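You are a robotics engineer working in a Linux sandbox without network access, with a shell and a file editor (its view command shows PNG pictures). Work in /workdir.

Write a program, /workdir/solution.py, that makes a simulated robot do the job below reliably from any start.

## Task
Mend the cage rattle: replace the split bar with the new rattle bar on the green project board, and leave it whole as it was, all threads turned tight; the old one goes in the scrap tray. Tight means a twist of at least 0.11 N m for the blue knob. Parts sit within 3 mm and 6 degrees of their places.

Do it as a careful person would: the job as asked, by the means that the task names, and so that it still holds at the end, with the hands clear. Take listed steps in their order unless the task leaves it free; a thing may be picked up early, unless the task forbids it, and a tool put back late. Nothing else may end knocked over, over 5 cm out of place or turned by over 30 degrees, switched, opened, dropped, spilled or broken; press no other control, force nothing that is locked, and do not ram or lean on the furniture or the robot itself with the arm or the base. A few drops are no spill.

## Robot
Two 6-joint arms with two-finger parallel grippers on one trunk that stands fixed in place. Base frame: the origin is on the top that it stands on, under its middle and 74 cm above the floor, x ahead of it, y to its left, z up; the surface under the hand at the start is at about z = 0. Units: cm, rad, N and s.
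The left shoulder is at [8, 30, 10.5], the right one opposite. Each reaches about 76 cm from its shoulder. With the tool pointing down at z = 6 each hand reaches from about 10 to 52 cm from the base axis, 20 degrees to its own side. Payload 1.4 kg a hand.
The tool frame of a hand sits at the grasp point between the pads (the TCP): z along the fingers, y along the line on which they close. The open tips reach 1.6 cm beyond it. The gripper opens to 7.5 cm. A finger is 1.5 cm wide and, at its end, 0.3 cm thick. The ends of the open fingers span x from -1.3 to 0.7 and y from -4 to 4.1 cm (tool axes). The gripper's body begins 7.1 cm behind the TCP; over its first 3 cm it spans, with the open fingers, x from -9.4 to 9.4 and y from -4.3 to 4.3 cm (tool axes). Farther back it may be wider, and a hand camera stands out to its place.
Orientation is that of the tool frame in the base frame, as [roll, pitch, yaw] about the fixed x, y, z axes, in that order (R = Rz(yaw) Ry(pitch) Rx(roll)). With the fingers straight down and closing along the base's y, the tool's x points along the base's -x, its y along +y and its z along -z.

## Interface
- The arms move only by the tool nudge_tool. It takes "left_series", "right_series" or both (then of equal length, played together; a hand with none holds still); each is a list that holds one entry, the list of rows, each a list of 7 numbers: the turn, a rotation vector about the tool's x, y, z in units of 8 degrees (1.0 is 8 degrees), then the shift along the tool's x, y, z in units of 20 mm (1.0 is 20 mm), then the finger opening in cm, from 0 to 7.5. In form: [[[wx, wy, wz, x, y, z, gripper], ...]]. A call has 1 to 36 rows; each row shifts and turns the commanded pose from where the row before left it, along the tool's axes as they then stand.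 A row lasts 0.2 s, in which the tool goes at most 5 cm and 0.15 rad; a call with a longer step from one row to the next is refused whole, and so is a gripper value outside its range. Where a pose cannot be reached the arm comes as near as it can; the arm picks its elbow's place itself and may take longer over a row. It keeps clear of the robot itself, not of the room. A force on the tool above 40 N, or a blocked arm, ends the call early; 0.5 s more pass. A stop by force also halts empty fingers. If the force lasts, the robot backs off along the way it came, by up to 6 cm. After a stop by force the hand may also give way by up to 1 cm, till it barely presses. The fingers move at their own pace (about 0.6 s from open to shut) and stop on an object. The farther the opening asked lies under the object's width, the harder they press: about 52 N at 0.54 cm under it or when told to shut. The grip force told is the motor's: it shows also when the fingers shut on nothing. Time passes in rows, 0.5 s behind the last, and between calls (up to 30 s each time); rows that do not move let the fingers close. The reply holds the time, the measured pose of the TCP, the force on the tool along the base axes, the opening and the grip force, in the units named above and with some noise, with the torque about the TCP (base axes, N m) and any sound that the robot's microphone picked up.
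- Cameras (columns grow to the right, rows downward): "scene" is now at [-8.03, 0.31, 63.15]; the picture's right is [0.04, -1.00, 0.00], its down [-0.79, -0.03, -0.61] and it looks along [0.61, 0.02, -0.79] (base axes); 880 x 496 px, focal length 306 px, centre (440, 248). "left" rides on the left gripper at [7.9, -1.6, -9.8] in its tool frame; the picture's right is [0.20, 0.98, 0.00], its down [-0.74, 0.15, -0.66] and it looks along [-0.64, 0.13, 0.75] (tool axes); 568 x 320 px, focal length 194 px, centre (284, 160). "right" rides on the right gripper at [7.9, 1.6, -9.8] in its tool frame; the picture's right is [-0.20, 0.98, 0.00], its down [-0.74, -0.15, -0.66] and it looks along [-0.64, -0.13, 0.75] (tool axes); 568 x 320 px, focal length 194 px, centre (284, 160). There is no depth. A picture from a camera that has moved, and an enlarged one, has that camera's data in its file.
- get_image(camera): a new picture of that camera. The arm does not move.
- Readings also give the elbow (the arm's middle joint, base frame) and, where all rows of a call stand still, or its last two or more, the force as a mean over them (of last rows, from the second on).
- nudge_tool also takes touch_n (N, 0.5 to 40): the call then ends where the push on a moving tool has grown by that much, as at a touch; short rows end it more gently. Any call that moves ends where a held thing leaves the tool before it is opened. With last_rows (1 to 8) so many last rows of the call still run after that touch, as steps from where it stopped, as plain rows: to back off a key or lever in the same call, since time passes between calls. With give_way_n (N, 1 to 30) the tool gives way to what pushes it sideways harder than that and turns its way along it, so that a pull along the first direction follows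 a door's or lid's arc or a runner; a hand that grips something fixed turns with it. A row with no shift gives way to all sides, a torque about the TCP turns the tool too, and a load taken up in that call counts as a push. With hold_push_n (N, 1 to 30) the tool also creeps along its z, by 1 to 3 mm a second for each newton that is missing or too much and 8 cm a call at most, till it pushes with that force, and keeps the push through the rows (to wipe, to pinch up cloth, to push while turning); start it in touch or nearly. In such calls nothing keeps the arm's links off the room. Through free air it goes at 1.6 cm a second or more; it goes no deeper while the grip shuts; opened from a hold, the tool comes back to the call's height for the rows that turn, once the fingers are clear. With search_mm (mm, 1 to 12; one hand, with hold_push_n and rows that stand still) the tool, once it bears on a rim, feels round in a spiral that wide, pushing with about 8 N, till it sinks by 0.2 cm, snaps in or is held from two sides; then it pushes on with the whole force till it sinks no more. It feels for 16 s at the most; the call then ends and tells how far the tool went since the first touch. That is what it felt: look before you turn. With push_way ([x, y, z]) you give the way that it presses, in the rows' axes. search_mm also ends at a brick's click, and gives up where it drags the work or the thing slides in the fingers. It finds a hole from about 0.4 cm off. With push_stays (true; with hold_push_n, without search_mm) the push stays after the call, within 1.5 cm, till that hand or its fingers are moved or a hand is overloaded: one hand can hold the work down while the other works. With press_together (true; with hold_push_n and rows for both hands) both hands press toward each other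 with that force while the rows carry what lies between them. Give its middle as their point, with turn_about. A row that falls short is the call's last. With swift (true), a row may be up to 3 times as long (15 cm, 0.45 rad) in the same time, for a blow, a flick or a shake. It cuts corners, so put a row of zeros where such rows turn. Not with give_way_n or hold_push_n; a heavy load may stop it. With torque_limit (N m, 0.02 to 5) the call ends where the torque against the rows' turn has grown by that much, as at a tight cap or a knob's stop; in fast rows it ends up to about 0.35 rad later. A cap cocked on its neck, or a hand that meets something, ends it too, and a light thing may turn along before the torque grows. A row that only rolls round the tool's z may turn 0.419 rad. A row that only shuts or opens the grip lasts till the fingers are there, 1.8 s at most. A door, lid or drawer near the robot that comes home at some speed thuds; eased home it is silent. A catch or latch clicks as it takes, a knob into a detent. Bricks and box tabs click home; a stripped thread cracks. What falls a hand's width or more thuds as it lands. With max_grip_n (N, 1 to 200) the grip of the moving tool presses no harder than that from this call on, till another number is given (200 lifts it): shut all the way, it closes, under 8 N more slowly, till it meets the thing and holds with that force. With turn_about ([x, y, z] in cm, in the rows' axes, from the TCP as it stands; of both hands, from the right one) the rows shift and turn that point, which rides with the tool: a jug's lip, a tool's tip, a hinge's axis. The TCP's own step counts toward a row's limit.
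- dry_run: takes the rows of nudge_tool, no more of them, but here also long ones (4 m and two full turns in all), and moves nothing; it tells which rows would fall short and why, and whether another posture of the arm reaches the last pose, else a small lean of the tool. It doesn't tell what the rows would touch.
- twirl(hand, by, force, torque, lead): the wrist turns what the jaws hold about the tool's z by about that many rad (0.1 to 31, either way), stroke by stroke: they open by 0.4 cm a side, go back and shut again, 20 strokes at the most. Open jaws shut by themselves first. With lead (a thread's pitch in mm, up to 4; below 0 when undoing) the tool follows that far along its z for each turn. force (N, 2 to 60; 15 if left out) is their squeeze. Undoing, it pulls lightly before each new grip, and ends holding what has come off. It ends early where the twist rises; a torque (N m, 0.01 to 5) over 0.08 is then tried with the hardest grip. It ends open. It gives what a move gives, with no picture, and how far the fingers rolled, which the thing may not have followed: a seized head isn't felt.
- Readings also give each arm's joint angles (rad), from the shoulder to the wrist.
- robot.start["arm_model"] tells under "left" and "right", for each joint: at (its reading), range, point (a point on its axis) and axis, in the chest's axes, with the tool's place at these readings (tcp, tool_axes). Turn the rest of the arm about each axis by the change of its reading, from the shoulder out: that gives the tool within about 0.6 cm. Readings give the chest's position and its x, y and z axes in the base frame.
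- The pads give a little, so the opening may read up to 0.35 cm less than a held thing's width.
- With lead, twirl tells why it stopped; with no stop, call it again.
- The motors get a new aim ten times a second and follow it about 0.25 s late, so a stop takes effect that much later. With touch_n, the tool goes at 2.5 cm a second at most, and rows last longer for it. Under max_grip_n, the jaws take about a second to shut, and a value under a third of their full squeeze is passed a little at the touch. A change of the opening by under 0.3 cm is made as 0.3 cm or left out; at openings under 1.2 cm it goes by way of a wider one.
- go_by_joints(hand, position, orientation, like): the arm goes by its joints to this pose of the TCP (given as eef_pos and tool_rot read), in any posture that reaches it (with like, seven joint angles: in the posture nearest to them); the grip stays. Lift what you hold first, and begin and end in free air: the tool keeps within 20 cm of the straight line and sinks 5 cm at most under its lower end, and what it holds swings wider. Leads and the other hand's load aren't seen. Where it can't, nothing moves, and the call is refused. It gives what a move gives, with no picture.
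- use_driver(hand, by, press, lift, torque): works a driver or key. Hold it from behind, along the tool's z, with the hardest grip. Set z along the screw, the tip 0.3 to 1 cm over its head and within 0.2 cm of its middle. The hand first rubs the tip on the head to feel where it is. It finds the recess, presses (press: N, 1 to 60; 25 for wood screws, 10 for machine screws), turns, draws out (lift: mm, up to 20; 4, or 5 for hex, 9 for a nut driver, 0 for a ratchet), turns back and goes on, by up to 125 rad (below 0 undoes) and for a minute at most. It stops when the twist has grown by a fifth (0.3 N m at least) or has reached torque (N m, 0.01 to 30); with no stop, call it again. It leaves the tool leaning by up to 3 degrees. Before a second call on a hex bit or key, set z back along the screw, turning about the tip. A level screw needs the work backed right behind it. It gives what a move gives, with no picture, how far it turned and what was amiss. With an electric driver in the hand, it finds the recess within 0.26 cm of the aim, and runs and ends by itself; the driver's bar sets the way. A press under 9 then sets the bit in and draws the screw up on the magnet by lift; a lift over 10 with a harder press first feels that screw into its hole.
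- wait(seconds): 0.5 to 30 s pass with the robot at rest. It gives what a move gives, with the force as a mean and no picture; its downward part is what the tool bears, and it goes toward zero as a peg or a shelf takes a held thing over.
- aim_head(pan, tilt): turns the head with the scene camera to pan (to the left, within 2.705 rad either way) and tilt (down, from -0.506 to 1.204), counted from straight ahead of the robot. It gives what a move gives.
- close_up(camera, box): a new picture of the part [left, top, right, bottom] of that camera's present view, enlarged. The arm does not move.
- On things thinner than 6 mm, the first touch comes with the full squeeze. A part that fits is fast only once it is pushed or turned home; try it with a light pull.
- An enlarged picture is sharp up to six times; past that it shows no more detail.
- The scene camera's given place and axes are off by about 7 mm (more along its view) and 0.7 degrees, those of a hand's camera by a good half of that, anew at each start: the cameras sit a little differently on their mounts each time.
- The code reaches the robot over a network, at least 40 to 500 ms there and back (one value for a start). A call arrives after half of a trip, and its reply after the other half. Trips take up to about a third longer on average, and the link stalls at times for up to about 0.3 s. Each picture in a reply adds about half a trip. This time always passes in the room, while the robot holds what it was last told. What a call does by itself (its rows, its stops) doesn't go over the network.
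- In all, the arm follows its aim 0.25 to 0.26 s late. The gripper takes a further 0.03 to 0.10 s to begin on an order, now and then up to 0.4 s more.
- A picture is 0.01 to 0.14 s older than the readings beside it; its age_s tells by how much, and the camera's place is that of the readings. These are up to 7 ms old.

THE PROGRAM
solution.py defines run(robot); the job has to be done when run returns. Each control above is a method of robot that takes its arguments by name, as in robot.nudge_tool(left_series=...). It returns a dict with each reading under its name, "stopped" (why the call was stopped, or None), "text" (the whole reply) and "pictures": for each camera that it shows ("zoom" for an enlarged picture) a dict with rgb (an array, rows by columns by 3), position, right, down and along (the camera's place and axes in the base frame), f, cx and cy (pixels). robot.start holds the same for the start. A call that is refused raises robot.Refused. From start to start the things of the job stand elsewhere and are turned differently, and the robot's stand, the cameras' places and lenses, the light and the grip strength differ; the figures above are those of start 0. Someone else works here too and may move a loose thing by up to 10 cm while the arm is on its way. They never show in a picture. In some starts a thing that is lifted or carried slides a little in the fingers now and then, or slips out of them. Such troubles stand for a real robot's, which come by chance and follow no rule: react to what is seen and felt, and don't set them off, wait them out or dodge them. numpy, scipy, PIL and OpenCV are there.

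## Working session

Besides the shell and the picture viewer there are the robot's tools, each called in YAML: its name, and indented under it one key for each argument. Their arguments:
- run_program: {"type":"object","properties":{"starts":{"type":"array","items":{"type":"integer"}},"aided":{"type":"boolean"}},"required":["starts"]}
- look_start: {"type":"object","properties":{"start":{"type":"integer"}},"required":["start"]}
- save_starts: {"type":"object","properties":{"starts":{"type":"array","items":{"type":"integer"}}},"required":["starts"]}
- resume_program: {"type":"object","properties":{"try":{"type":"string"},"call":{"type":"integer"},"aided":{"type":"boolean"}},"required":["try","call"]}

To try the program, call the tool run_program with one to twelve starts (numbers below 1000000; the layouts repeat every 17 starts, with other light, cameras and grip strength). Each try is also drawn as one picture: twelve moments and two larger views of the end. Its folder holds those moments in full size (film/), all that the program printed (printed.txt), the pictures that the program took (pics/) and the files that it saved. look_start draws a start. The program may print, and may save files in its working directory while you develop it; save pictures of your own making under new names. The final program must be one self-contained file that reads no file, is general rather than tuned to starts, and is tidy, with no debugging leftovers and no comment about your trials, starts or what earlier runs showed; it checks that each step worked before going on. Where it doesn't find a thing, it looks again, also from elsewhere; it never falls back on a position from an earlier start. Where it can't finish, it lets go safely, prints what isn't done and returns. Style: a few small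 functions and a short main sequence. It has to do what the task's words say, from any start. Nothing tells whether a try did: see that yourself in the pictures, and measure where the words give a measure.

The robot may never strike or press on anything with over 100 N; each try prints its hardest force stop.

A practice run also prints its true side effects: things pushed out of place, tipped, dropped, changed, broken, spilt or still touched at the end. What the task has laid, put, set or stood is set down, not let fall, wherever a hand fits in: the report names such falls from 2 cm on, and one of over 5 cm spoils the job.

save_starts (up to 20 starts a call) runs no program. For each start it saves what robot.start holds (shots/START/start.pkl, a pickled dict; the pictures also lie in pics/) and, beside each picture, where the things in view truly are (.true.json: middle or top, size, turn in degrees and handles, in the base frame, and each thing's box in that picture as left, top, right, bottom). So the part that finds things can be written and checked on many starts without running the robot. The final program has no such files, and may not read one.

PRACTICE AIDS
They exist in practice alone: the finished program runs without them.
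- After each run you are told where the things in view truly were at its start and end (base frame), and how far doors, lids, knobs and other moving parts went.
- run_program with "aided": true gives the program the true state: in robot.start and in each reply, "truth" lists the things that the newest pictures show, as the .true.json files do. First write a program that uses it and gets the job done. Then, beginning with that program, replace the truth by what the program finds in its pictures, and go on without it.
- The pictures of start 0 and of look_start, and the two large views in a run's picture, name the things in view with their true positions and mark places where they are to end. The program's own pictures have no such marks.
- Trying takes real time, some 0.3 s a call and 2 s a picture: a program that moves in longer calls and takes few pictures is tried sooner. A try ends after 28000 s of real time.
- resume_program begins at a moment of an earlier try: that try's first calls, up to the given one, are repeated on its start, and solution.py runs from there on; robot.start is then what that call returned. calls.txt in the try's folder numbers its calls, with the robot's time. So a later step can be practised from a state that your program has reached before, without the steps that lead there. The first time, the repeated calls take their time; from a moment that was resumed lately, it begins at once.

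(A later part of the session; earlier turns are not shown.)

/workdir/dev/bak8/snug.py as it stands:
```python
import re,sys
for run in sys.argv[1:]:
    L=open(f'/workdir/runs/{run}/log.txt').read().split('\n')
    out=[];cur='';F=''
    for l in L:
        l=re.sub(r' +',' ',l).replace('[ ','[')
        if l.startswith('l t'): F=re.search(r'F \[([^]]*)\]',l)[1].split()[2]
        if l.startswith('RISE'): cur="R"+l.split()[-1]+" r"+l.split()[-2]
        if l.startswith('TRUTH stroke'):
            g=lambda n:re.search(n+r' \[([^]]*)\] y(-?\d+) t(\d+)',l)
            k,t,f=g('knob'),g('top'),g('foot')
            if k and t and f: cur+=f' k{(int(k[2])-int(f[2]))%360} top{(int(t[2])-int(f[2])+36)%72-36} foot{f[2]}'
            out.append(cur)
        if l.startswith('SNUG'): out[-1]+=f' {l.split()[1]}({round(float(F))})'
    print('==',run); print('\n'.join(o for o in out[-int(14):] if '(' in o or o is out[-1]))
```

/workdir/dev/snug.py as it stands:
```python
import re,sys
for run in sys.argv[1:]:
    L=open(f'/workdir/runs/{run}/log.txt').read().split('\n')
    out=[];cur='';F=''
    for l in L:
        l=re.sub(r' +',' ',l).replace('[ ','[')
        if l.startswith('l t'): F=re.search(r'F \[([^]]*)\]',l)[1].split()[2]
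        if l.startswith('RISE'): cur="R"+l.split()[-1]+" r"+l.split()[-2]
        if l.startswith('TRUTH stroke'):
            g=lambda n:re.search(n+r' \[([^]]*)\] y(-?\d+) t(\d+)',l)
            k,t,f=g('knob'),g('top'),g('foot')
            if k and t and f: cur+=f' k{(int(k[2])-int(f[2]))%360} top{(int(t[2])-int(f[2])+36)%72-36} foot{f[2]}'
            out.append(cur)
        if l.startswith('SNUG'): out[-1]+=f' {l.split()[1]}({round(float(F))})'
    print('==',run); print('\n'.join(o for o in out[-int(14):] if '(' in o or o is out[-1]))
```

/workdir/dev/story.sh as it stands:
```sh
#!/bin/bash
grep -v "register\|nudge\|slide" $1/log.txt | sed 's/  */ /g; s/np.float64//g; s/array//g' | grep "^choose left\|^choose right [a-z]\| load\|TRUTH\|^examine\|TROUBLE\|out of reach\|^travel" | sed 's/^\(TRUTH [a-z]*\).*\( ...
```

run_program:
  starts: [200,201,202,203,204,205,206,207,208,209,210,211]
  aided: true

```text
start 200: the program ran to its end; ended at 1250 s after 729 calls; force stops 0; side effects: none; picture: runs/066_start200/film.png
truly, at the start (base frame, cm): red rattle ring middle [38.5, 2.0, 3.0], turned 90.0 degrees; rattle bar middle [39.3, 4.6, 4.8], turned 90.0 degrees; rattle bar middle [36.3, 3.6, 4.8], turned 90.0 degrees; rattle bar middle [36.3, 0.4, 4.8], turned 90.0 degrees; rattle bar middle [38.5, 15.0, 4.4], turned 90.0 degrees; rattle top middle [38.5, 2.0, 8.7], turned 90.0 degrees; blue knob middle [38.5, 2.0, 11.1], turned 90.0 degrees; rattle scrap top [38.5, -12.5, 1.2], turned 90.0 degrees; scrap tray middle [38.5, -12.5, 1.9], turned 90.0 degrees; pink t-shirt middle [23.9, 50.7, 3.2], its own corners (two of the hem, then the upper outer ends) [[34.1, 53.4, 0.2], [25.2, 54.9, 0.1], [16.6, 57.9, 0.3], [27.7, 41.4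, 0.1]], the middle of its top edge [14.3, 47.3, 0.9], 23% lying open; rattle foot middle [38.5, 2.0, 5.7], turned 90.0 degrees; green project board middle [38.5, 2.0, 1.2], turned 90.0 degrees
truly, at the end (base frame, cm): red rattle ring middle [39.7, 1.5, 3.0], turned 84.0 degrees; yellow rattle ring middle [39.7, 1.5, 4.5], turned 84.0 degrees; rattle bar middle [40.9, 4.0, 4.8], turned 84.0 degrees; rattle bar middle [37.8, 3.4, 4.8], turned 85.0 degrees; rattle bar middle [37.4, 0.2, 4.8], turned 86.0 degrees; rattle bar middle [40.3, -1.1, 4.8], turned 83.0 degrees; rattle top middle [39.8, 1.5, 8.7], turned 83.0 degrees; blue knob middle [39.7, 1.6, 11.1], turned 96.0 degrees; split bar middle [38.8, -12.5, 1.7], turned 119.0 degrees; rattle scrap top [39.0, -12.4, 1.2], turned 90.0 degrees; scrap tray middle [39.0, -12.4, 1.9], turned 90.0 degrees; pink t-shirt middle [23.9, 50.7, 3.2], its own corners (two of the hem, then the upper outer ends) [[34.1, 53.4, 0.2], [25.2, 54.9, 0.1], [16.6, 57.9, 0.3], [27.7, 41.4, 0.1]], the middle of its top edge [14.3, 47.3, 0.9], 23% lying open; green project board middle [39.0, 2.1, 1.2], turned 90.0 degrees; rattle foot middle [39.7, 1.5, 5.7], turned 84.0 degrees; coloured pencil middle [-8.1, -51.1, 9.0], turned 20.0 degrees
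The knob has taken a twist of 0.21 N m.
The rattle is mended, its knob is tight and the split bar lies in the scrap tray.

start 201: the program ran to its end; ended at 1077 s after 666 calls; force stops 0; side effects: none; picture: runs/066_start201/film.png
truly, at the start (base frame, cm): red rattle ring middle [38.5, 2.0, 3.0], turned 90.0 degrees; rattle bar middle [36.3, 3.6, 4.8], turned 90.0 degrees; rattle bar middle [36.3, 0.4, 4.8], turned 90.0 degrees; rattle bar middle [38.5, 15.0, 4.4], turned 90.0 degrees; rattle top middle [38.5, 2.0, 8.7], turned 90.0 degrees; blue knob middle [38.5, 2.0, 11.1], turned 90.0 degrees; rattle scrap top [38.5, -12.5, 1.2], turned 90.0 degrees; scrap tray middle [38.5, -12.5, 1.9], turned 90.0 degrees; pink t-shirt middle [23.9, 50.7, 3.2], its own corners (two of the hem, then the upper outer ends) [[34.1, 53.4, 0.2], [25.2, 54.9, 0.1], [16.6, 57.9, 0.3], [27.7, 41.4, 0.1]], the middle of its top edge [14.3, 47.3, 0.9], 23% lying open; rattle foot middle [38.5, 2.0, 5.7], turned 90.0 degrees; green project board middle [38.5, 2.0, 1.2], turned 90.0 degrees
truly, at the end (base frame, cm): red rattle ring middle [39.1, 1.8, 3.0], turned 91.0 degrees; yellow rattle ring middle [39.1, 1.8, 4.5], turned 91.0 degrees; rattle bar middle [39.9, 4.4, 4.8], turned 90.0 degrees; rattle bar middle [36.9, 3.4, 4.8], turned 89.0 degrees; rattle bar middle [37.0, 0.2, 4.8], turned 89.0 degrees; rattle bar middle [40.0, -0.7, 4.8], turned 89.0 degrees; rattle top middle [39.1, 1.8, 8.7], turned 90.0 degrees; blue knob middle [39.1, 1.8, 11.1], turned 148.0 degrees; split bar middle [39.3, -12.5, 1.7], turned 120.0 degrees; rattle scrap top [38.7, -12.6, 1.2], turned 90.0 degrees; scrap tray middle [38.7, -12.6, 1.9], turned 90.0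 degrees; pink t-shirt middle [23.9, 50.7, 3.2], its own corners (two of the hem, then the upper outer ends) [[34.1, 53.4, 0.2], [25.2, 54.9, 0.1], [16.6, 57.9, 0.3], [27.7, 41.4, 0.1]], the middle of its top edge [14.3, 47.3, 0.9], 23% lying open; rattle foot middle [39.1, 1.8, 5.7], turned 91.0 degrees; green project board middle [38.7, 1.9, 1.2], turned 90.0 degrees
The knob has taken a twist of 0.21 N m.
The rattle is mended, its knob is tight and the split bar lies in the scrap tray.

start 202: the program ran to its end; ended at 1064 s after 713 calls; force stops 0; side effects: none; picture: runs/066_start202/film.png
truly, at the start (base frame, cm): red rattle ring middle [38.5, 2.0, 3.0], turned 90.0 degrees; rattle bar middle [36.3, 3.6, 4.8], turned 90.0 degrees; rattle bar middle [36.3, 0.4, 4.8], turned 90.0 degrees; rattle bar middle [38.5, 15.0, 4.4], turned 90.0 degrees; rattle top middle [38.5, 2.0, 8.7], turned 90.0 degrees; blue knob middle [38.5, 2.0, 11.1], turned 90.0 degrees; rattle scrap top [38.5, -12.5, 1.2], turned 90.0 degrees; scrap tray middle [38.5, -12.5, 1.9], turned 90.0 degrees; pink t-shirt middle [23.9, 50.7, 3.2], its own corners (two of the hem, then the upper outer ends) [[34.1, 53.4, 0.2], [25.2, 54.9, 0.1], [16.6, 57.9, 0.3], [27.7, 41.4, 0.1]], the middle of its top edge [14.3, 47.3, 0.9], 23% lying open; rattle foot middle [38.5, 2.0, 5.7], turned 90.0 degrees; green project board middle [38.5, 2.0, 1.2], turned 90.0 degrees
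truly, at the end (base frame, cm): red rattle ring middle [39.6, 1.5, 3.0], turned 89.0 degrees; yellow rattle ring middle [39.6, 1.5, 4.5], turned 89.0 degrees; rattle bar middle [40.4, 4.2, 4.8], turned 90.0 degrees; rattle bar middle [37.5, 3.2, 4.8], turned 89.0 degrees; rattle bar middle [37.5, 0.0, 4.8], turned 90.0 degrees; rattle bar middle [40.5, -0.9, 4.8], turned 90.0 degrees; rattle top middle [39.6, 1.6, 8.7], turned 90.0 degrees; blue knob middle [39.6, 1.6, 11.1], turned 139.0 degrees; split bar middle [39.1, -12.6, 1.7], turned 117.0 degrees; rattle scrap top [39.0, -12.6, 1.2], turned 90.0 degrees; scrap tray middle [39.0, -12.6, 1.9], turned 90.0 degrees; pink t-shirt middle [23.9, 50.7, 3.2], its own corners (two of the hem, then the upper outer ends) [[34.1, 53.4, 0.2], [25.2, 54.9, 0.1], [16.6, 57.9, 0.3], [27.7, 41.4, 0.1]], the middle of its top edge [14.3, 47.3, 0.9], 23% lying open; green project board middle [39.0, 1.9, 1.2], turned 90.0 degrees; rattle foot middle [39.6, 1.6, 5.7], turned 91.0 degrees
The knob has taken a twist of 0.21 N m.
The rattle is mended, its knob is tight and the split bar lies in the scrap tray.

start 203: the program ran to its end; ended at 1144 s after 776 calls; force stops 0; side effects: none; picture: runs/066_start203/film.png
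truly, at the start (base frame, cm): red rattle ring middle [38.5, 2.0, 3.0], turned 90.0 degrees; rattle bar middle [39.3, 4.6, 4.8], turned 90.0 degrees; rattle bar middle [36.3, 3.6, 4.8], turned 90.0 degrees; rattle bar middle [36.3, 0.4, 4.8], turned 90.0 degrees; rattle bar middle [38.5, 15.0, 4.4], turned 90.0 degrees; rattle top middle [38.5, 2.0, 8.7], turned 90.0 degrees; blue knob middle [38.5, 2.0, 11.1], turned 90.0 degrees; rattle scrap top [38.5, -12.5, 1.2], turned 90.0 degrees; scrap tray middle [38.5, -12.5, 1.9], turned 90.0 degrees; pink t-shirt middle [23.9, 50.7, 3.2], its own corners (two of the hem, then the upper outer ends) [[34.1, 53.4, 0.2], [25.2, 54.9, 0.1], [16.6, 57.9, 0.3], [27.7, 41.4, 0.1]], the middle of its top edge [14.3, 47.3, 0.9], 23% lying open; rattle foot middle [38.5, 2.0, 5.7], turned 90.0 degrees; green project board middle [38.5, 2.0, 1.2], turned 90.0 degrees
truly, at the end (base frame, cm): red rattle ring middle [39.4, 1.3, 3.0], turned 83.0 degrees; rattle bar middle [40.4, 3.7, 4.8], turned 85.0 degrees; rattle bar middle [37.3, 3.0, 4.8], turned 81.0 degrees; rattle bar middle [37.1, -0.1, 4.8], turned 82.0 degrees; rattle bar middle [40.0, -1.4, 4.8], turned 81.0 degrees; rattle top middle [39.4, 1.2, 8.7], turned 84.0 degrees; blue knob middle [39.4, 1.3, 11.1], turned 96.0 degrees; split bar middle [38.9, -12.5, 1.7], turned 119.0 degrees; rattle scrap top [38.9, -12.6, 1.2], turned 90.0 degrees; pink t-shirt middle [23.9, 50.7, 3.2], its own corners (two of the hem, then the upper outer ends) [[34.1, 53.4, 0.2], [25.2, 54.9, 0.1], [16.6, 57.9, 0.3], [27.7, 41.4, 0.1]], the middle of its top edge [14.3, 47.3, 0.9], 23% lying open; scrap tray middle [38.9, -12.6, 1.9], turned 90.0 degrees; green project board middle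 [38.9, 1.9, 1.2], turned 90.0 degrees; rattle foot middle [39.4, 1.3, 5.7], turned 85.0 degrees; coloured pencil middle [-8.1, -51.1, 9.0], turned 20.0 degrees
The knob has taken a twist of 0.22 N m.
The rattle is mended, its knob is tight and the split bar lies in the scrap tray.

start 204: the program ran to its end; ended at 968 s after 662 calls; force stops 0; side effects: none; picture: runs/066_start204/film.png
truly, at the start (base frame, cm): rattle bar middle [26.3, 3.6, 4.8], turned 90.0 degrees; rattle bar middle [26.3, 0.4, 4.8], turned 90.0 degrees; rattle bar middle [28.5, 15.0, 4.4], turned 90.0 degrees; rattle top middle [28.5, 2.0, 8.7], turned 90.0 degrees; blue knob middle [28.5, 2.0, 11.1], turned 90.0 degrees; rattle scrap top [28.5, -12.5, 1.2], turned 90.0 degrees; scrap tray middle [28.5, -12.5, 1.9], turned 90.0 degrees; rattle foot middle [28.5, 2.0, 5.7], turned 90.0 degrees; green project board middle [28.5, 2.0, 1.2], turned 90.0 degrees; pink t-shirt middle [13.9, 50.7, 3.2], its own corners (two of the hem, then the upper outer ends) [[24.1, 53.4, 0.2], [15.2, 54.9, 0.1], [6.6, 57.9, 0.3], [17.7, 41.4, 0.1]], the middle of its top edge [4.3, 47.3, 0.9], 23% lying open
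truly, at the end (base frame, cm): red rattle ring middle [29.1, 2.0, 3.0], turned 89.0 degrees; rattle bar middle [29.9, 4.5, 4.8], turned 89.0 degrees; rattle bar middle [26.9, 3.5, 4.8], turned 90.0 degrees; rattle bar middle [26.9, 0.3, 4.8], turned 89.0 degrees; rattle bar middle [29.9, -0.7, 4.8], turned 90.0 degrees; rattle top middle [29.1, 1.9, 8.7], turned 89.0 degrees; blue knob middle [29.1, 1.9, 11.1], turned 100.0 degrees; split bar middle [28.4, -12.6, 1.7], turned 128.0 degrees; rattle scrap top [28.9, -12.2, 1.2], turned 90.0 degrees; scrap tray middle [28.9, -12.2, 1.9], turned 90.0 degrees; pink t-shirt middle [13.9, 50.7, 3.2], its own corners (two of the hem, then the upper outer ends) [[24.1, 53.4, 0.2], [15.2, 54.9, 0.1], [6.6, 57.9, 0.3], [17.7, 41.4, 0.1]], the middle of its top edge [4.3, 47.3, 0.9], 23% lying open; rattle foot middle [29.1, 1.9, 5.7], turned 90.0 degrees; green project board middle [28.8, 2.3, 1.2], turned 90.0 degrees
The knob has taken a twist of 0.20 N m.
The rattle is mended, its knob is tight and the split bar lies in the scrap tray.

start 205: the program ran to its end; ended at 954 s after 626 calls; force stops 0; side effects: none; picture: runs/066_start205/film.png
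truly, at the start (base frame, cm): red rattle ring middle [33.5, -3.0, 3.0], turned 90.0 degrees; rattle bar middle [31.3, -1.4, 4.8], turned 90.0 degrees; rattle bar middle [31.3, -4.6, 4.8], turned 90.0 degrees; rattle bar middle [33.5, 10.0, 4.4], turned 90.0 degrees; rattle top middle [33.5, -3.0, 8.7], turned 90.0 degrees; blue knob middle [33.5, -3.0, 11.1], turned 90.0 degrees; rattle scrap top [33.5, -17.5, 1.2], turned 90.0 degrees; scrap tray middle [33.5, -17.5, 1.9], turned 90.0 degrees; pink t-shirt middle [18.9, 45.7, 3.2], its own corners (two of the hem, then the upper outer ends) [[29.1, 48.4, 0.2], [20.2, 49.9, 0.1], [11.6, 52.9, 0.3], [22.7, 36.4, 0.1]], the middle of its top edge [9.3, 42.3, 0.9], 23% lying open; rattle foot middle [33.5, -3.0, 5.7], turned 90.0 degrees; green project board middle [33.5, -3.0, 1.2], turned 90.0 degrees
truly, at the end (base frame, cm): red rattle ring middle [34.6, -3.0, 3.0], turned 86.0 degrees; rattle bar middle [35.6, -0.5, 4.8], turned 86.0 degrees; rattle bar middle [32.5, -1.3, 4.8], turned 89.0 degrees; rattle bar middle [32.3, -4.4, 4.8], turned 86.0 degrees; rattle bar middle [35.2, -5.6, 4.8], turned 85.0 degrees; rattle top middle [34.6, -3.0, 8.7], turned 86.0 degrees; blue knob middle [34.6, -3.0, 11.1], turned 97.0 degrees; split bar middle [33.4, -17.6, 1.7], turned 114.0 degrees; rattle scrap top [33.9, -17.5, 1.2], turned 90.0 degrees; scrap tray middle [33.9, -17.5, 1.9], turned 90.0 degrees; pink t-shirt middle [18.9, 45.7, 3.2], its own corners (two of the hem, then the upper outer ends) [[29.1, 48.4, 0.2], [20.2, 49.9, 0.1], [11.6, 52.9, 0.3], [22.7, 36.4, 0.1]], the middle of its top edge [9.3, 42.3, 0.9], 23% lying open; rattle foot middle [34.6, -3.0, 5.7], turned 86.0 degrees; green project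 board middle [33.9, -3.0, 1.2], turned 90.0 degrees
The knob has taken a twist of 0.18 N m.
The rattle is mended, its knob is tight and the split bar lies in the scrap tray.

start 206: the program ran to its end; ended at 1107 s after 729 calls; force stops 1, the hardest at 40 N; side effects: none; picture: runs/066_start206/film.png
truly, at the start (base frame, cm): red rattle ring middle [38.5, 2.0, 3.0], turned 90.0 degrees; rattle bar middle [39.3, 4.6, 4.8], turned 90.0 degrees; rattle bar middle [36.3, 3.6, 4.8], turned 90.0 degrees; rattle bar middle [36.3, 0.4, 4.8], turned 90.0 degrees; rattle bar middle [38.5, 15.0, 4.4], turned 90.0 degrees; rattle top middle [38.5, 2.0, 8.7], turned 90.0 degrees; blue knob middle [38.5, 2.0, 11.1], turned 90.0 degrees; rattle scrap top [38.5, -12.5, 1.2], turned 90.0 degrees; scrap tray middle [38.5, -12.5, 1.9], turned 90.0 degrees; pink t-shirt middle [23.9, 50.7, 3.2], its own corners (two of the hem, then the upper outer ends) [[34.1, 53.4, 0.2], [25.2, 54.9, 0.1], [16.6, 57.9, 0.3], [27.7, 41.4, 0.1]], the middle of its top edge [14.3, 47.3, 0.9], 23% lying open; rattle foot middle [38.5, 2.0, 5.7], turned 90.0 degrees; green project board middle [38.5, 2.0, 1.2], turned 90.0 degrees
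truly, at the end (base frame, cm): red rattle ring middle [39.5, 1.8, 3.0], turned 86.0 degrees; yellow rattle ring middle [39.5, 1.8, 4.5], turned 86.0 degrees; rattle bar middle [40.5, 4.3, 4.8], turned 88.0 degrees; rattle bar middle [37.4, 3.6, 4.8], turned 88.0 degrees; rattle bar middle [37.2, 0.4, 4.8], turned 88.0 degrees; rattle bar middle [40.1, -0.8, 4.8], turned 86.0 degrees; rattle top middle [39.5, 1.8, 8.7], turned 86.0 degrees; blue knob middle [39.5, 1.8, 11.1], turned 100.0 degrees; split bar middle [38.4, -12.7, 1.7], turned 116.0 degrees; rattle scrap top [38.9, -12.6, 1.2], turned 90.0 degrees; pink t-shirt middle [23.9, 50.7, 3.2], its own corners (two of the hem, then the upper outer ends) [[34.1, 53.4, 0.2], [25.2, 54.9, 0.1], [16.6, 57.9, 0.3], [27.7, 41.4, 0.1]], the middle of its top edge [14.3, 47.3, 0.9], 23% lying open; scrap tray middle [38.9, -12.6, 1.9], turned 90.0 degrees; rattle foot middle [39.5, 1.8, 5.7], turned 86.0 degrees; green project board middle [38.9, 1.9, 1.2], turned 90.0 degrees; coloured pencil middle [-8.1, -51.1, 9.0], turned 20.0 degrees
While trying to screw the knob on tight: the left arm was stopped on its way (stopped in row 3 (right hand): the force on the tool passed its limit at 40 N (the readings are from after the stop); the commanded pose is now the measured one).
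The knob has taken a twist of 0.20 N m.
The rattle is mended, its knob is tight and the split bar lies in the scrap tray.

start 207: the program ran to its end; ended at 1082 s after 719 calls; force stops 0; side effects: none; picture: runs/066_start207/film.png
truly, at the start (base frame, cm): rattle bar middle [26.3, 3.6, 4.8], turned 90.0 degrees; rattle bar middle [26.3, 0.4, 4.8], turned 90.0 degrees; rattle bar middle [28.5, 15.0, 4.4], turned 90.0 degrees; rattle top middle [28.5, 2.0, 8.7], turned 90.0 degrees; blue knob middle [28.5, 2.0, 11.1], turned 90.0 degrees; rattle scrap top [28.5, -12.5, 1.2], turned 90.0 degrees; scrap tray middle [28.5, -12.5, 1.9], turned 90.0 degrees; rattle foot middle [28.5, 2.0, 5.7], turned 90.0 degrees; green project board middle [28.5, 2.0, 1.2], turned 90.0 degrees; pink t-shirt middle [13.9, 50.7, 3.2], its own corners (two of the hem, then the upper outer ends) [[24.1, 53.4, 0.2], [15.2, 54.9, 0.1], [6.6, 57.9, 0.3], [17.7, 41.4, 0.1]], the middle of its top edge [4.3, 47.3, 0.9], 23% lying open
truly, at the end (base frame, cm): red rattle ring middle [29.1, 1.7, 3.0], turned 87.0 degrees; rattle bar middle [27.0, 3.4, 4.8], turned 87.0 degrees; rattle bar middle [26.8, 0.3, 4.8], turned 90.0 degrees; rattle bar middle [29.8, -0.8, 4.8], turned 87.0 degrees; rattle top middle [29.1, 1.7, 8.7], turned 88.0 degrees; blue knob middle [29.1, 1.8, 11.1], turned 65.0 degrees; split bar middle [28.3, -13.0, 1.7], turned 130.0 degrees; rattle scrap top [28.7, -12.5, 1.2], turned 90.0 degrees; scrap tray middle [28.7, -12.5, 1.9], turned 90.0 degrees; pink t-shirt middle [13.9, 50.7, 3.2], its own corners (two of the hem, then the upper outer ends) [[24.1, 53.4, 0.2], [15.2, 54.9, 0.1], [6.6, 57.9, 0.3], [17.7, 41.4, 0.1]],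 the middle of its top edge [4.3, 47.3, 0.9], 23% lying open; rattle foot middle [29.1, 1.8, 5.7], turned 88.0 degrees; green project board middle [28.7, 2.0, 1.2], turned 90.0 degrees
The knob has taken a twist of 0.20 N m.
The rattle is mended, its knob is tight and the split bar lies in the scrap tray.

start 208: the program ran to its end; ended at 993 s after 661 calls; force stops 0; side effects: none; picture: runs/066_start208/film.png
truly, at the start (base frame, cm): rattle bar middle [31.3, -1.4, 4.8], turned 90.0 degrees; rattle bar middle [31.3, -4.6, 4.8], turned 90.0 degrees; rattle bar middle [33.5, 10.0, 4.4], turned 90.0 degrees; rattle top middle [33.5, -3.0, 8.7], turned 90.0 degrees; blue knob middle [33.5, -3.0, 11.1], turned 90.0 degrees; rattle scrap top [33.5, -17.5, 1.2], turned 90.0 degrees; scrap tray middle [33.5, -17.5, 1.9], turned 90.0 degrees; pink t-shirt middle [18.9, 45.7, 3.2], its own corners (two of the hem, then the upper outer ends) [[29.1, 48.4, 0.2], [20.2, 49.9, 0.1], [11.6, 52.9, 0.3], [22.7, 36.4, 0.1]], the middle of its top edge [9.3, 42.3, 0.9], 23% lying open; rattle foot middle [33.5, -3.0, 5.7], turned 90.0 degrees; green project board middle [33.5, -3.0, 1.2], turned 90.0 degrees
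truly, at the end (base frame, cm): red rattle ring middle [34.9, -3.5, 3.0], turned 89.0 degrees; rattle bar middle [35.8, -0.9, 4.8], turned 89.0 degrees; rattle bar middle [32.7, -1.8, 4.8], turned 91.0 degrees; rattle bar middle [32.5, -4.9, 4.8], turned 88.0 degrees; rattle bar middle [35.5, -6.1, 4.8], turned 87.0 degrees; rattle top middle [34.8, -3.5, 8.7], turned 86.0 degrees; blue knob middle [34.8, -3.4, 11.1], turned 139.0 degrees; split bar middle [34.1, -17.4, 1.7], turned 115.0 degrees; rattle scrap top [34.0, -17.6, 1.2], turned 90.0 degrees; scrap tray middle [34.0, -17.6, 1.9], turned 90.0 degrees; pink t-shirt middle [18.9, 45.7, 3.2], its own corners (two of the hem, then the upper outer ends) [[29.1, 48.4, 0.2], [20.2, 49.9, 0.1], [11.6, 52.9, 0.3], [22.7, 36.4, 0.1]], the middle of its top edge [9.3, 42.3, 0.9], 23% lying open; rattle foot middle [34.8, -3.4, 5.7], turned 87.0 degrees; green project board middle [34.0, -3.0, 1.2], turned 90.0 degrees
The knob has taken a twist of 0.21 N m.
The rattle is mended, its knob is tight and the split bar lies in the scrap tray.

start 209: the program ran to its end; ended at 1027 s after 663 calls; force stops 0; side effects: none; picture: runs/066_start209/film.png
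truly, at the start (base frame, cm): red rattle ring middle [38.5, 2.0, 3.0], turned 90.0 degrees; rattle bar middle [39.3, 4.6, 4.8], turned 90.0 degrees; rattle bar middle [36.3, 3.6, 4.8], turned 90.0 degrees; rattle bar middle [36.3, 0.4, 4.8], turned 90.0 degrees; rattle bar middle [38.5, 15.0, 4.4], turned 90.0 degrees; rattle top middle [38.5, 2.0, 8.7], turned 90.0 degrees; blue knob middle [38.5, 2.0, 11.1], turned 90.0 degrees; rattle scrap top [38.5, -12.5, 1.2], turned 90.0 degrees; scrap tray middle [38.5, -12.5, 1.9], turned 90.0 degrees; pink t-shirt middle [23.9, 50.7, 3.2], its own corners (two of the hem, then the upper outer ends) [[34.1, 53.4, 0.2], [25.2, 54.9, 0.1], [16.6, 57.9, 0.3], [27.7, 41.4, 0.1]], the middle of its top edge [14.3, 47.3, 0.9], 23% lying open; rattle foot middle [38.5, 2.0, 5.7], turned 90.0 degrees; green project board middle [38.5, 2.0, 1.2], turned 90.0 degrees
truly, at the end (base frame, cm): red rattle ring middle [39.5, 1.6, 3.0], turned 93.0 degrees; yellow rattle ring middle [39.5, 1.6, 4.5], turned 93.0 degrees; rattle bar middle [40.4, 4.3, 4.8], turned 92.0 degrees; rattle bar middle [37.4, 3.3, 4.8], turned 93.0 degrees; rattle bar middle [37.4, 0.1, 4.8], turned 93.0 degrees; rattle bar middle [40.4, -0.9, 4.8], turned 93.0 degrees; rattle top middle [39.6, 1.7, 8.7], turned 90.0 degrees; blue knob middle [39.6, 1.7, 11.1], turned 103.0 degrees; split bar middle [38.9, -12.3, 1.7], turned 119.0 degrees; rattle scrap top [38.9, -12.4, 1.2], turned 90.0 degrees; scrap tray middle [38.9, -12.4, 1.9], turned 90.0 degrees; pink t-shirt middle [23.9, 50.7, 3.2], its own corners (two of the hem, then the upper outer ends) [[34.1, 53.4, 0.2], [25.2, 54.9, 0.1], [16.6, 57.9, 0.3], [27.7, 41.4, 0.1]], the middle of its top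 edge [14.3, 47.3, 0.9], 23% lying open; green project board middle [38.9, 2.1, 1.2], turned 90.0 degrees; rattle foot middle [39.6, 1.7, 5.7], turned 90.0 degrees
The knob has taken a twist of 0.16 N m.
The rattle is mended, its knob is tight and the split bar lies in the scrap tray.

start 210: the program ran to its end; ended at 988 s after 652 calls; force stops 0; side effects: none; picture: runs/066_start210/film.png
truly, at the start (base frame, cm): red rattle ring middle [33.5, -3.0, 3.0], turned 90.0 degrees; rattle bar middle [31.3, -1.4, 4.8], turned 90.0 degrees; rattle bar middle [31.3, -4.6, 4.8], turned 90.0 degrees; rattle bar middle [33.5, 10.0, 4.4], turned 90.0 degrees; rattle top middle [33.5, -3.0, 8.7], turned 90.0 degrees; blue knob middle [33.5, -3.0, 11.1], turned 90.0 degrees; rattle scrap top [33.5, -17.5, 1.2], turned 90.0 degrees; scrap tray middle [33.5, -17.5, 1.9], turned 90.0 degrees; pink t-shirt middle [18.9, 45.7, 3.2], its own corners (two of the hem, then the upper outer ends) [[29.1, 48.4, 0.2], [20.2, 49.9, 0.1], [11.6, 52.9, 0.3], [22.7, 36.4, 0.1]], the middle of its top edge [9.3, 42.3, 0.9], 23% lying open; rattle foot middle [33.5, -3.0, 5.7], turned 90.0 degrees; green project board middle [33.5, -3.0, 1.2], turned 90.0 degrees
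truly, at the end (base frame, cm): red rattle ring middle [34.9, -3.6, 3.0], turned 95.0 degrees; rattle bar middle [35.6, -1.0, 4.8], turned 90.0 degrees; rattle bar middle [32.7, -2.1, 4.8], turned 92.0 degrees; rattle bar middle [32.8, -5.3, 4.8], turned 91.0 degrees; rattle bar middle [35.9, -6.1, 4.8], turned 93.0 degrees; rattle top middle [34.9, -3.6, 8.7], turned 94.0 degrees; blue knob middle [34.9, -3.6, 11.1], turned 122.0 degrees; split bar middle [33.8, -17.5, 1.7], turned 115.0 degrees; rattle scrap top [34.1, -17.3, 1.2], turned 90.0 degrees; scrap tray middle [34.1, -17.3, 1.9], turned 90.0 degrees; pink t-shirt middle [18.9, 45.7, 3.2], its own corners (two of the hem, then the upper outer ends) [[29.1, 48.4, 0.2], [20.2, 49.9, 0.1], [11.6, 52.9, 0.3], [22.7, 36.4, 0.1]], the middle of its top edge [9.3, 42.3, 0.9], 23% lying open; rattle foot middle [34.9, -3.6, 5.7], turned 93.0 degrees; green project board middle [34.1, -2.8, 1.2], turned 90.0 degrees
The knob has taken a twist of 0.22 N m.
The rattle is mended, its knob is tight and the split bar lies in the scrap tray.

start 211: the program ran to its end; ended at 1175 s after 724 calls; force stops 0; side effects: none; picture: runs/066_start211/film.png
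truly, at the start (base frame, cm): red rattle ring middle [38.5, 2.0, 3.0], turned 90.0 degrees; rattle bar middle [39.3, 4.6, 4.8], turned 90.0 degrees; rattle bar middle [36.3, 3.6, 4.8], turned 90.0 degrees; rattle bar middle [36.3, 0.4, 4.8], turned 90.0 degrees; rattle bar middle [38.5, 15.0, 4.4], turned 90.0 degrees; rattle top middle [38.5, 2.0, 8.7], turned 90.0 degrees; blue knob middle [38.5, 2.0, 11.1], turned 90.0 degrees; rattle scrap top [38.5, -12.5, 1.2], turned 90.0 degrees; scrap tray middle [38.5, -12.5, 1.9], turned 90.0 degrees; pink t-shirt middle [23.9, 50.7, 3.2], its own corners (two of the hem, then the upper outer ends) [[34.1, 53.4, 0.2], [25.2, 54.9, 0.1], [16.6, 57.9, 0.3], [27.7, 41.4, 0.1]], the middle of its top edge [14.3, 47.3, 0.9], 23% lying open; rattle foot middle [38.5, 2.0, 5.7], turned 90.0 degrees; green project board middle [38.5, 2.0, 1.2], turned 90.0 degrees
truly, at the end (base frame, cm): red rattle ring middle [38.5, 1.8, 3.0], turned 88.0 degrees; yellow rattle ring middle [38.5, 1.8, 4.5], turned 88.0 degrees; rattle bar middle [39.4, 4.4, 4.8], turned 86.0 degrees; rattle bar middle [36.4, 3.5, 4.8], turned 88.0 degrees; rattle bar middle [36.3, 0.3, 4.8], turned 89.0 degrees; rattle bar middle [39.3, -0.8, 4.8], turned 89.0 degrees; rattle bar middle [41.3, 1.7, 4.8], turned 96.0 degrees; rattle top middle [38.5, 1.8, 8.7], turned 88.0 degrees; blue knob middle [32.2, 24.8, 1.6], turned 108.0 degrees; split bar middle [38.3, -12.8, 1.7], turned 121.0 degrees; rattle scrap top [38.4, -12.6, 1.2], turned 90.0 degrees; pink t-shirt middle [23.9, 50.7, 3.2], its own corners (two of the hem, then the upper outer ends) [[34.1, 53.4, 0.2], [25.2, 54.9, 0.1], [16.6, 57.9, 0.3], [27.7, 41.4, 0.1]], the middle of its top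 edge [14.3, 47.3, 0.9], 23% lying open; scrap tray middle [38.4, -12.6, 1.9], turned 90.0 degrees; rattle foot middle [38.5, 1.8, 5.7], turned 88.0 degrees; green project board middle [38.4, 1.9, 1.2], turned 90.0 degrees
While trying to put the top back: the left arm was stopped on its way (stopped in row 6 (left hand): the held thing left the tool; the commanded pose is now the measured one).
While trying to put the top back: the left arm was stopped on its way (stopped in row 8 (left hand): the held thing left the tool; the commanded pose is now the measured one).
While trying to screw the knob on tight: the left hand did not get hold of the knob.
While trying to screw the knob on tight: the left hand does not see the knob.
While trying to screw the knob on tight: the left hand does not see the knob.
While trying to screw the knob on tight: the left hand does not see the knob.
While trying to screw the knob on tight: the left hand does not see the knob.
While trying to screw the knob on tight: the left hand does not see the knob.
Not done: screw the knob on tight; take the hands clear and see that the rattle stands whole.
```

```bash
cd /workdir/dev; for s in 200 201 202 203 204 205 206 207 208 209 210; do python3 snug.py 066_start$s | sed 's/([-0-9]*)//g; s/ r[0-9.]*//' | (head -1; ) ; python3 snug.py 066_start$s | sed 's/([-0-9]*)//g; s/ r[0-9.]*//' | tail -5; done
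```

```text
== 066_start200
R0.02 k135 top0 foot87 0.11 0.1 0.07 0.05 0.03 0.06 0.07 0.06
R0.014 k90 top-1 foot87 0.07 0.05 0.1 0.1 0.11 0.13 0.17 0.16
R0.001 k47 top-1 foot86 0.15 0.19 0.25 0.2 0.22
R-0.004 k21 top-1 foot85 0.3 0.29
R-0.003 k12 top-1 foot84
== 066_start201
R0.039 k220 top-1 foot93 0.05 0.08 0.07 0.1 0.05 0.08 0.07 0.1
R0.027 k175 top0 foot92 0.04 0.06 0.05 0.06 0.08 0.05 0.03 0.07
R0.02 k129 top0 foot92 0.01 0.1 0.11 0.1 0.12 0.11 0.18 0.14
R0.011 k86 top-1 foot92 0.13 0.19 0.19 0.25 0.27 0.29
R0.003 k57 top-1 foot91
== 066_start202
R0.014 k173 top0 foot93 0.03 0.12 0.07 0.08 0.08 0.08 0.1 0.08
R0.013 k127 top-1 foot93 0.07 0.07 0.12 0.11 0.11 0.13 0.19 0.18
R0.005 k84 top-1 foot92 0.2 0.19 0.25 0.23
R0.004 k65 top-1 foot92 0.14 0.12 0.0 0.09 0.24 0.26 0.32
R0.002 k48 top-1 foot91
== 066_start203
R0.017 k131 top-1 foot89 0.04 0.07 0.05 0.06 0.15 0.06 0.08 0.11
R0.011 k86 top-1 foot89 0.06 0.12 0.06 0.14 0.11 0.13 0.17 0.17
R0.001 k44 top-1 foot88 0.17 0.22 0.24 0.24 0.3
R-0.013 k19 top-1 foot87 0.28 0.32
R-0.012 k11 top-1 foot86
== 066_start204
R0.029 k167 top-1 foot94 0.07 0.06 0.04 0.09 0.05 0.04 0.08 0.09
R0.019 k117 top0 foot93 0.08 0.08 0.07 0.04 0.08 0.08 0.09 0.09
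R0.019 k70 top0 foot93 0.03 0.08 0.1 0.12 0.14 0.19 0.17 0.18
R0.006 k30 top-1 foot90 0.19 0.18 0.27 0.28
R-0.008 k9 top-1 foot90
== 066_start205
R0.06 k318 top0 foot90 0.05 0.05 0.07 0.05 0.06 0.07 0.09 0.1
R0.031 k138 top0 foot90 0.03 0.05 0.09 0.07 0.06 0.07 0.09 0.07
R0.038 k91 top-1 foot90 0.06 0.06 0.06 0.04 0.09 0.12 0.11 0.16
R0.022 k46 top-1 foot89 0.13 0.13 0.2 0.18 0.25 0.25 0.26
R0.016 k11 top0 foot86
== 066_start206
R0.026 k172 top0 foot91 0.08 0.11 0.03 0.1 0.07 0.05 0.09 0.1
R0.022 k128 top0 foot91 0.09 0.03 0.09 0.07 0.08 0.05 0.09 0.05
R0.024 k92 top0 foot91 0.06 0.11 0.06 0.15 0.08 0.14 0.21 0.14
R0.011 k43 top-1 foot90 0.16 0.2 0.2 0.18 0.28 0.27
R0.001 k14 top-1 foot86
== 066_start207
R0.024 k92 top0 foot90 0.03 0.04 0.1 0.05 0.07 0.09 0.09 0.1
R0.013 k45 top-1 foot90 0.07 0.1 0.11 0.17 0.14 0.17 0.2 0.22
R0.001 k1 top-1 foot89 0.2 0.22 0.25
R0.0 k345 top0 foot88 0.26 0.28
R0.008 k337 top0 foot88
== 066_start208
R0.039 k214 top0 foot89 0.06 0.07 0.08 0.05 0.08 0.11 0.1 0.08
R0.027 k165 top-1 foot89 0.09 0.09 0.11 0.05 0.1 0.08 0.07 0.09
R0.021 k119 top-1 foot89 0.03 0.08 0.1 0.14 0.09 0.13 0.13 0.17
R0.006 k77 top-1 foot88 0.15 0.2 0.2 0.29 0.3
R0.003 k51 top-1 foot87
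== 066_start209
R0.045 k180 top-1 foot94 0.08 0.06 0.03 0.1 0.06 0.08 0.06 0.06
R0.038 k126 top-1 foot94 0.06 0.06 0.03 0.07 0.07 0.1 0.09 0.08
R0.03 k81 top-1 foot93 0.08 0.09 0.1 0.1 0.13 0.14 0.15 0.16
R0.021 k39 top-1 foot91 0.12 0.21 0.25 0.22 0.26
R0.012 k13 top-1 foot90
== 066_start210
R0.01 k159 top1 foot96 0.08 0.07 0.09 0.1 0.09 0.12 0.09 0.09
R0.005 k116 top1 foot96 0.09 0.07 0.07 0.09 0.15 0.13 0.11 0.16
R-0.001 k72 top-1 foot96 0.13 0.18 0.17 0.23 0.24 0.28 0.27
R-0.015 k37 top0 foot94 0.27 0.34
R-0.014 k29 top1 foot93
```

```bash
cd /workdir/runs; grep -n "TRUTH [a-ru-z]\|TRUTH trouble\|^find knob\|^examine\|TROUBLE\|refresh knob\|choose left knob\|CHECKPOINT" 066_start211/log.txt | sed 's/  */ /g; s/np.float64//g; s/array//g' | awk -F: '$1>560' | sed 's/^\([0-9]*:TRUTH [a-z_]*\).*\(top \[[^]]*\] y[-0-9]* t[0-9]*\);.*\(knob \[[^]]*\] y[-0-9]* t[0-9]*\).*/\1 \2 \3/' | cut -c1-170 | head -70
```

```text
589:TROUBLE put_top_back the left arm was stopped on its way (stopped in row 6 (left hand): the held thing left the tool; the commanded pose is now the measured one)
590:TRUTH trouble top [30.38 10.53 2.1 ] y66 t0 knob [27.78 20.83 1.9 ] y44 t0
591:CHECKPOINT trouble0 341
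602:find knob 0 [28.02 21. 0.8 ] yaw 77.5 [0. 0. 1.] 0.97
617:examine top (20, 29) 3 [30.4 10.67 2.19] [ 0. -0. 1.] 1.0 1.0
618:TRUTH examined top [30.38 10.53 2.1 ] y66 t0 knob [27.78 20.83 1.9 ] y44 t0
667:TROUBLE put_top_back the left arm was stopped on its way (stopped in row 8 (left hand): the held thing left the tool; the commanded pose is now the measured one)
668:TRUTH trouble top [29.78 9.63 2.1 ] y56 t0 knob [27.68 20.83 1.9 ] y44 t0
669:CHECKPOINT trouble1 390
680:find knob 0 [28.02 21. 0.8 ] yaw 78.0 [0. 0. 1.] 0.98
695:examine top (20, 29) 3 [29.87 9.82 2.19] [ 0. -0. 1.] 1.0 1.0
696:TRUTH examined top [29.78 9.63 2.1 ] y56 t0 knob [27.68 20.83 1.9 ] y44 t0
800:TRUTH home top [37.68 2.63 9.6 ] y75 t0 knob [27.78 20.83 1.8 ] y44 t0
841:TRUTH home top [37.68 2.73 9.6 ] y82 t0 knob [27.78 20.93 1.8 ] y44 t0
884:TRUTH home top [37.68 2.73 9.6 ] y68 t0 knob [27.78 20.93 1.8 ] y44 t0
931:TRUTH home top [37.68 2.73 8.6 ] y88 t1 knob [27.78 20.93 1.8 ] y44 t0
934:TRUTH put_top_back top [37.58 2.73 8.6 ] y88 t0 knob [27.78 20.93 1.8 ] y44 t0
935:CHECKPOINT put_top_back 527
936:choose left knob (0.64, 0.12, -0.84) [(([37.63, 3.01, 12.26]), -101, (0.3)), (([37.49, 3. , 12.26]), -71, (0.3)), (([37.37, 2.92, 12.26]), -41, (0.3)), (([37.3 , 2.79
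937:choose left knob (4.91, 0.72, (0.0)) [(([27.76, 21.11, 6.26]), -22, (0.3)), (([27.76, 21.11, 2.76]), -22, (0.3))]
941: refresh knob [28.03 21.01 0.8 ] d [0.01 0.01 0. ] yaw 78.3 tilt 0.0 share 0.97
944: refresh knob [28.01 21.03 0.8 ] d [-0.02 0.02 0. ] yaw 78.3 tilt 0.0 share 0.94
948: refresh knob [28.01 21.13 0.8 ] d [0. 0.11 0. ] yaw 78.3 tilt 0.0 share 0.02
959:TROUBLE put_knob_back the left hand did not get hold of the knob
960:TRUTH trouble top [37.58 2.73 8.6 ] y88 t0 knob [31.28 25.63 1.6 ] y108 t30
961:CHECKPOINT trouble2 540
970:find knob 0 [28.01 21.03 0.8 ] yaw 78.3 [0. 0. 1.] 0.0
985:examine knob (20, 29) 2 [31.5 25.62 1.43] [-0.96 0.28 0.02] 0.74 0.71
986:examine knob (20, 29) 2 [31.58 25.57 1.39] [-0.29 -0.96 -0. ] 0.72 0.69
987:examine knob (20, 29) 2 [31.4 25.61 1.41] [-1. 0.02 0.01] 0.69 0.66
988:TRUTH examined top [37.58 2.73 8.7 ] y88 t0 knob [31.28 25.73 1.6 ] y108 t34
1004:examine knob (20, 29) 2 [31.5 25.63 1.42] [-0.96 0.28 0.01] 0.74 0.71
1005:examine knob (20, 29) 2 [31.57 25.55 1.39] [-0.29 -0.96 -0. ] 0.7 0.67
1006:examine knob (20, 29) 2 [31.61 25.69 1.45] [-0.01 -0.01 1. ] 0.69 0.66
1007:TRUTH examined top [37.58 2.73 8.7 ] y88 t0 knob [31.28 25.73 1.6 ] y108 t34
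1008:choose left knob (5.8, 0.43, (0.73)) [(([30.88, 25.82, 5.68]), -16, (0.65)), (([30.88, 25.82, 2.18]), -16, (0.65))]
1009:choose left knob (5.8, 0.43, (0.73)) [(([30.88, 25.82, 5.68]), -16, (0.65)), (([30.88, 25.82, 2.18]), -16, (0.65))]
1013: refresh knob [32.44 25.36 1.41] d [0. 0. 0.] yaw 169.5 tilt 89.3 share 0.00
1016:find knob 0 [32.47 25.4 1.41] yaw 171.8 [-0.97 0.24 0.01] 1.0
1017:choose left knob (5.7, 0.41, (0.73)) [(([30.89, 25.79, 5.68]), -14, (0.65)), (([30.89, 25.79, 2.18]), -14, (0.65))]
1021: refresh knob [32.47 25.4 1.41] d [0. 0. 0.] yaw 171.8 tilt 89.3 share 0.00
1024:find knob 0 [32.47 25.41 1.41] yaw 172.7 [-0.97 0.23 0.01] 1.0
1025:choose left knob (5.66, 0.41, (0.73)) [(([30.89, 25.78, 5.68]), -13, (0.65)), (([30.89, 25.78, 2.18]), -13, (0.65))]
1029: refresh knob [32.47 25.41 1.41] d [0. 0. 0.] yaw 172.7 tilt 89.3 share 0.00
1032:find knob 0 [32.47 25.42 1.41] yaw 173.1 [-0.98 0.22 0.01] 1.0
1033:choose left knob (5.65, 0.41, (0.73)) [(([30.89, 25.77, 5.68]), -13, (0.65)), (([30.89, 25.77, 2.18]), -13, (0.65))]
1037: refresh knob [32.47 25.42 1.41] d [0. 0. 0.] yaw 173.1 tilt 89.3 share 0.00
1040:find knob 0 [32.47 25.42 1.41] yaw 173.5 [-0.98 0.21 0.01] 1.0
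1041:TROUBLE put_knob_back the left hand does not see the knob
1042:TRUTH trouble top [37.58 2.73 8.7 ] y88 t0 knob [31.28 25.73 1.6 ] y108 t34
1043:CHECKPOINT trouble3 587
1047:find knob 0 [32.48 25.42 1.41] yaw 173.7 [-0.98 0.21 0.01] 1.0
1063:examine knob (20, 29) 2 [31.51 25.64 1.41] [-0.96 0.28 0.01] 0.73 0.7
1064:examine knob (20, 29) 2 [31.58 25.57 1.38] [-0.29 -0.96 -0. ] 0.72 0.68
1065:examine knob (20, 29) 2 [31.61 25.69 1.45] [-0.01 -0.01 1. ] 0.69 0.66
1066:TRUTH examined top [37.58 2.73 8.7 ] y88 t0 knob [31.28 25.73 1.6 ] y108 t34
1067:choose left knob (5.79, 0.42, (0.73)) [(([30.89, 25.83, 5.67]), -16, (0.65)), (([30.89, 25.83, 2.17]), -16, (0.65))]
1068:choose left knob (5.79, 0.42, (0.73)) [(([30.89, 25.83, 5.67]), -16, (0.65)), (([30.89, 25.83, 2.17]), -16, (0.65))]
1072: refresh knob [32.45 25.38 1.4 ] d [0. 0. 0.] yaw 166.7 tilt 89.3 share 0.00
1075:find knob 0 [32.48 25.4 1.4 ] yaw 168.8 [-0.97 0.24 0.01] 1.0
1076:choose left knob (5.69, 0.42, (0.73)) [(([30.9 , 25.8 , 5.67]), -14, (0.65)), (([30.9 , 25.8 , 2.17]), -14, (0.65))]
1080: refresh knob [32.48 25.4 1.4 ] d [0. 0. 0.] yaw 168.8 tilt 89.3 share 0.00
1083:find knob 0 [32.48 25.42 1.4 ] yaw 169.8 [-0.97 0.23 0.01] 1.0
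1084:choose left knob (5.66, 0.41, (0.73)) [(([30.9 , 25.78, 5.67]), -13, (0.65)), (([30.9 , 25.78, 2.17]), -13, (0.65))]
1088: refresh knob [32.48 25.42 1.4 ] d [0. 0. 0.] yaw 169.8 tilt 89.3 share 0.00
1091:find knob 0 [32.48 25.42 1.4 ] yaw 170.2 [-0.98 0.22 0.01] 1.0
1092:choose left knob (5.64, 0.41, (0.73)) [(([30.9 , 25.78, 5.67]), -13, (0.65)), (([30.9 , 25.78, 2.17]), -13, (0.65))]
1096: refresh knob [32.48 25.42 1.4 ] d [0. 0. 0.] yaw 170.2 tilt 89.3 share 0.00
1099:find knob 0 [32.48 25.43 1.4 ] yaw 170.5 [-0.98 0.21 0.01] 1.0
1100:TROUBLE put_knob_back the left hand does not see the knob
```

```bash
cd /workdir/dev; P=../runs/066_start211/pics; ls $P | grep png | awk -F_ '$1>=528 && $1<=590' | tr '\n' ' '; sed -n '1008,1016p' ../runs/066_start211/log.txt | sed 's/  */ /g' | cut -c1-200; sed -n '970,985p' ../runs/066_start211/log.txt | sed 's/  */ /g' | cut -c1-160
```

```text
529_left.png 530_right.png 539_left.png 540_right.png 541_scene.png 545_left.png 546_right.png 550_left.png 551_right.png 561_left.png 562_right.png 563_scene.png 566_scene.png 568_left.png 570_left.png 572_left.png 579_scene.png 583_zoom.png 584_zoom.png 585_zoom.png 586_zoom.png 587_zoom.png 588_zoom.png 589_zoom.png choose left knob (5.8, 0.43, np.float64(0.73)) [(array([30.88, 25.82, 5.68]), -16, np.float64(0.65)), (array([30.88, 25.82, 2.18]), -16, np.float64(0.65))]
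choose left knob (5.8, 0.43, np.float64(0.73)) [(array([30.88, 25.82, 5.68]), -16, np.float64(0.65)), (array([30.88, 25.82, 2.18]), -16, np.float64(0.65))]
travel left [32.96 32.09 15.1 ] [30.88 25.82 5.68] 5.7
l t 931.3 p [30.89 25.66 5.75] yaw -16 z [ 0.58 -0.17] F [2.9 0.5 1. ] M [0.02 0.06 0.09] w 4.4 0.2 oF [-2.1, 0.4, -1.3]
 register [ 0.04 -0.03 -0.05] [-0.19 0.63 0.29] 1144 0.83 doubt 0.068
 refresh knob [32.44 25.36 1.41] d [0. 0. 0.] yaw 169.5 tilt 89.3 share 0.00
travel left [30.92 25.63 5.7 ] [33.01 31.99 15. ] 5.7
l t 934.7 p [33.16 32.08 15.02] yaw 17 z [0.1 0.03] F [-3.3 -1.1 -1.9] M [-0.01 -0.04 -0.05] w 4.4 0.0 oF [-0.8, -0.9, -1.1]
find knob 0 [32.47 25.4 1.41] yaw 171.8 [-0.97 0.24 0.01] 1.0
find knob 0 [28.01 21.03 0.8 ] yaw 78.3 [0. 0. 1.] 0.0
 register [-0.01 0.01 0. ] [-0.01 0.01 -0. ] 3579 0.93 doubt 0.017
choose left None (11.62, 0.11, np.float64(1.33)) [(array([19.5, 34.2, 13. ]), -34, np.float64(0.7))]
travel left [32.85 32.08 14.95] [19.5 34.2 13. ] 13.0
l t 886.9 p [19.49 34.17 12.99] yaw -34 z [ 0.53 -0.36] F [0.4 0.4 1.9] M [-0.01 0.04 0.04] w 7.5 0.1 oF [-1.8, 0.8, -1.0]
 register [ 0.15 4.83 -0.29] [-0.58 0.55 -0.4 ] 454 0.72 doubt 0.388
 register [ 0.15 4.83 -0.29] [-0.58 0.55 -0.4 ] 454 0.72 doubt 0.388
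choose right None (3.24, 0.82, np.float64(0.34)) [(array([30.82, 10.77, 13. ]), 86, np.float64(0.7))]
travel right [ 32.84 -32.19 14.79] [30.82 10.77 13. ] 13.0
r t 892.9 p [30.86 10.51 13. ] yaw 86 z [0.04 0.64] F [-3.4 -3.6 -1.3] M [-0.07 0.05 -0.05] w 7.5 0.2 oF [1.5, -0.1, 1.1]
 register [-0.14 -0.05 -1.63] [-1.55 2.32 -0.36] 962 0.94 doubt 0.032
travel left [19.5 34.12 12.99] [33.01 31.99 15. ] 13.0
l t 897.7 p [33.08 31.81 15.16] yaw 17 z [0.1 0.03] F [-2. -0.2 -0.2] M [-0.04 -0.02 -0.06] w 7.5 0.1 oF [-2.5, -2.4, -0.8]
travel right [30.75 10.51 11.41] [ 33.01 -32.01 15. ] 13.5
r t 903.0 p [ 33.13 -31.79 15.08] yaw -17 z [ 0.1 -0.03] F [-3.5 0.8 -2.1] M [-0.05 -0.05 0.02] w 7.5 0.0 oF [-0.9, 0.0, -1.6]
examine knob (20, 29) 2 [31.5 25.62 1.43] [-0.96 0.28 0.02] 0.74 0.71
```

```bash
cd /workdir/dev; P=../runs/066_start211/pics; ls $P | grep png | awk -F_ '$1>=590 && $1<=640' | tr '\n' ' '; grep -n "" ../runs/066_start211/calls.txt | sed -n '555,590p' | cut -c1-100
```

```text
591_left.png 593_right.png 594_zoom.png 597_scene.png 598_zoom.png 599_zoom.png 600_zoom.png 601_zoom.png 603_left.png 605_right.png 606_zoom.png 609_scene.png 611_left.png 613_zoom.png 615_left.png 617_zoom.png 619_left.png 621_zoom.png 623_left.png 625_zoom.png 626_scene.png 627_zoom.png 628_zoom.png 629_zoom.png 630_zoom.png 631_zoom.png 632_zoom.png 633_zoom.png 634_zoom.png 636_left.png 638_right.png 639_zoom.png 555:555 893.6 s close_up
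556:556 897.7 s nudge_tool
557:557 903.0 s nudge_tool
558:558 904.3 s get_image
559:559 904.7 s close_up
560:560 905.1 s close_up
561:561 905.7 s close_up
562:562 906.0 s close_up
563:563 910.2 s nudge_tool
564:564 910.5 s get_image
565:565 916.3 s nudge_tool
566:566 916.6 s get_image
567:567 917.1 s close_up
568:568 921.2 s nudge_tool
569:569 926.4 s nudge_tool
570:570 927.6 s get_image
571:571 931.3 s nudge_tool
572:572 931.5 s get_image
573:573 934.7 s nudge_tool
574:574 935.0 s close_up
575:575 938.1 s nudge_tool
576:576 938.4 s get_image
577:577 941.6 s nudge_tool
578:578 941.8 s close_up
579:579 945.0 s nudge_tool
580:580 945.3 s get_image
581:581 948.5 s nudge_tool
582:582 948.7 s close_up
583:583 951.8 s nudge_tool
584:584 952.1 s get_image
585:585 955.2 s nudge_tool
586:586 955.5 s close_up
587:587 955.9 s get_image
588:588 956.2 s close_up
589:589 956.8 s close_up
590:590 957.2 s close_up
```

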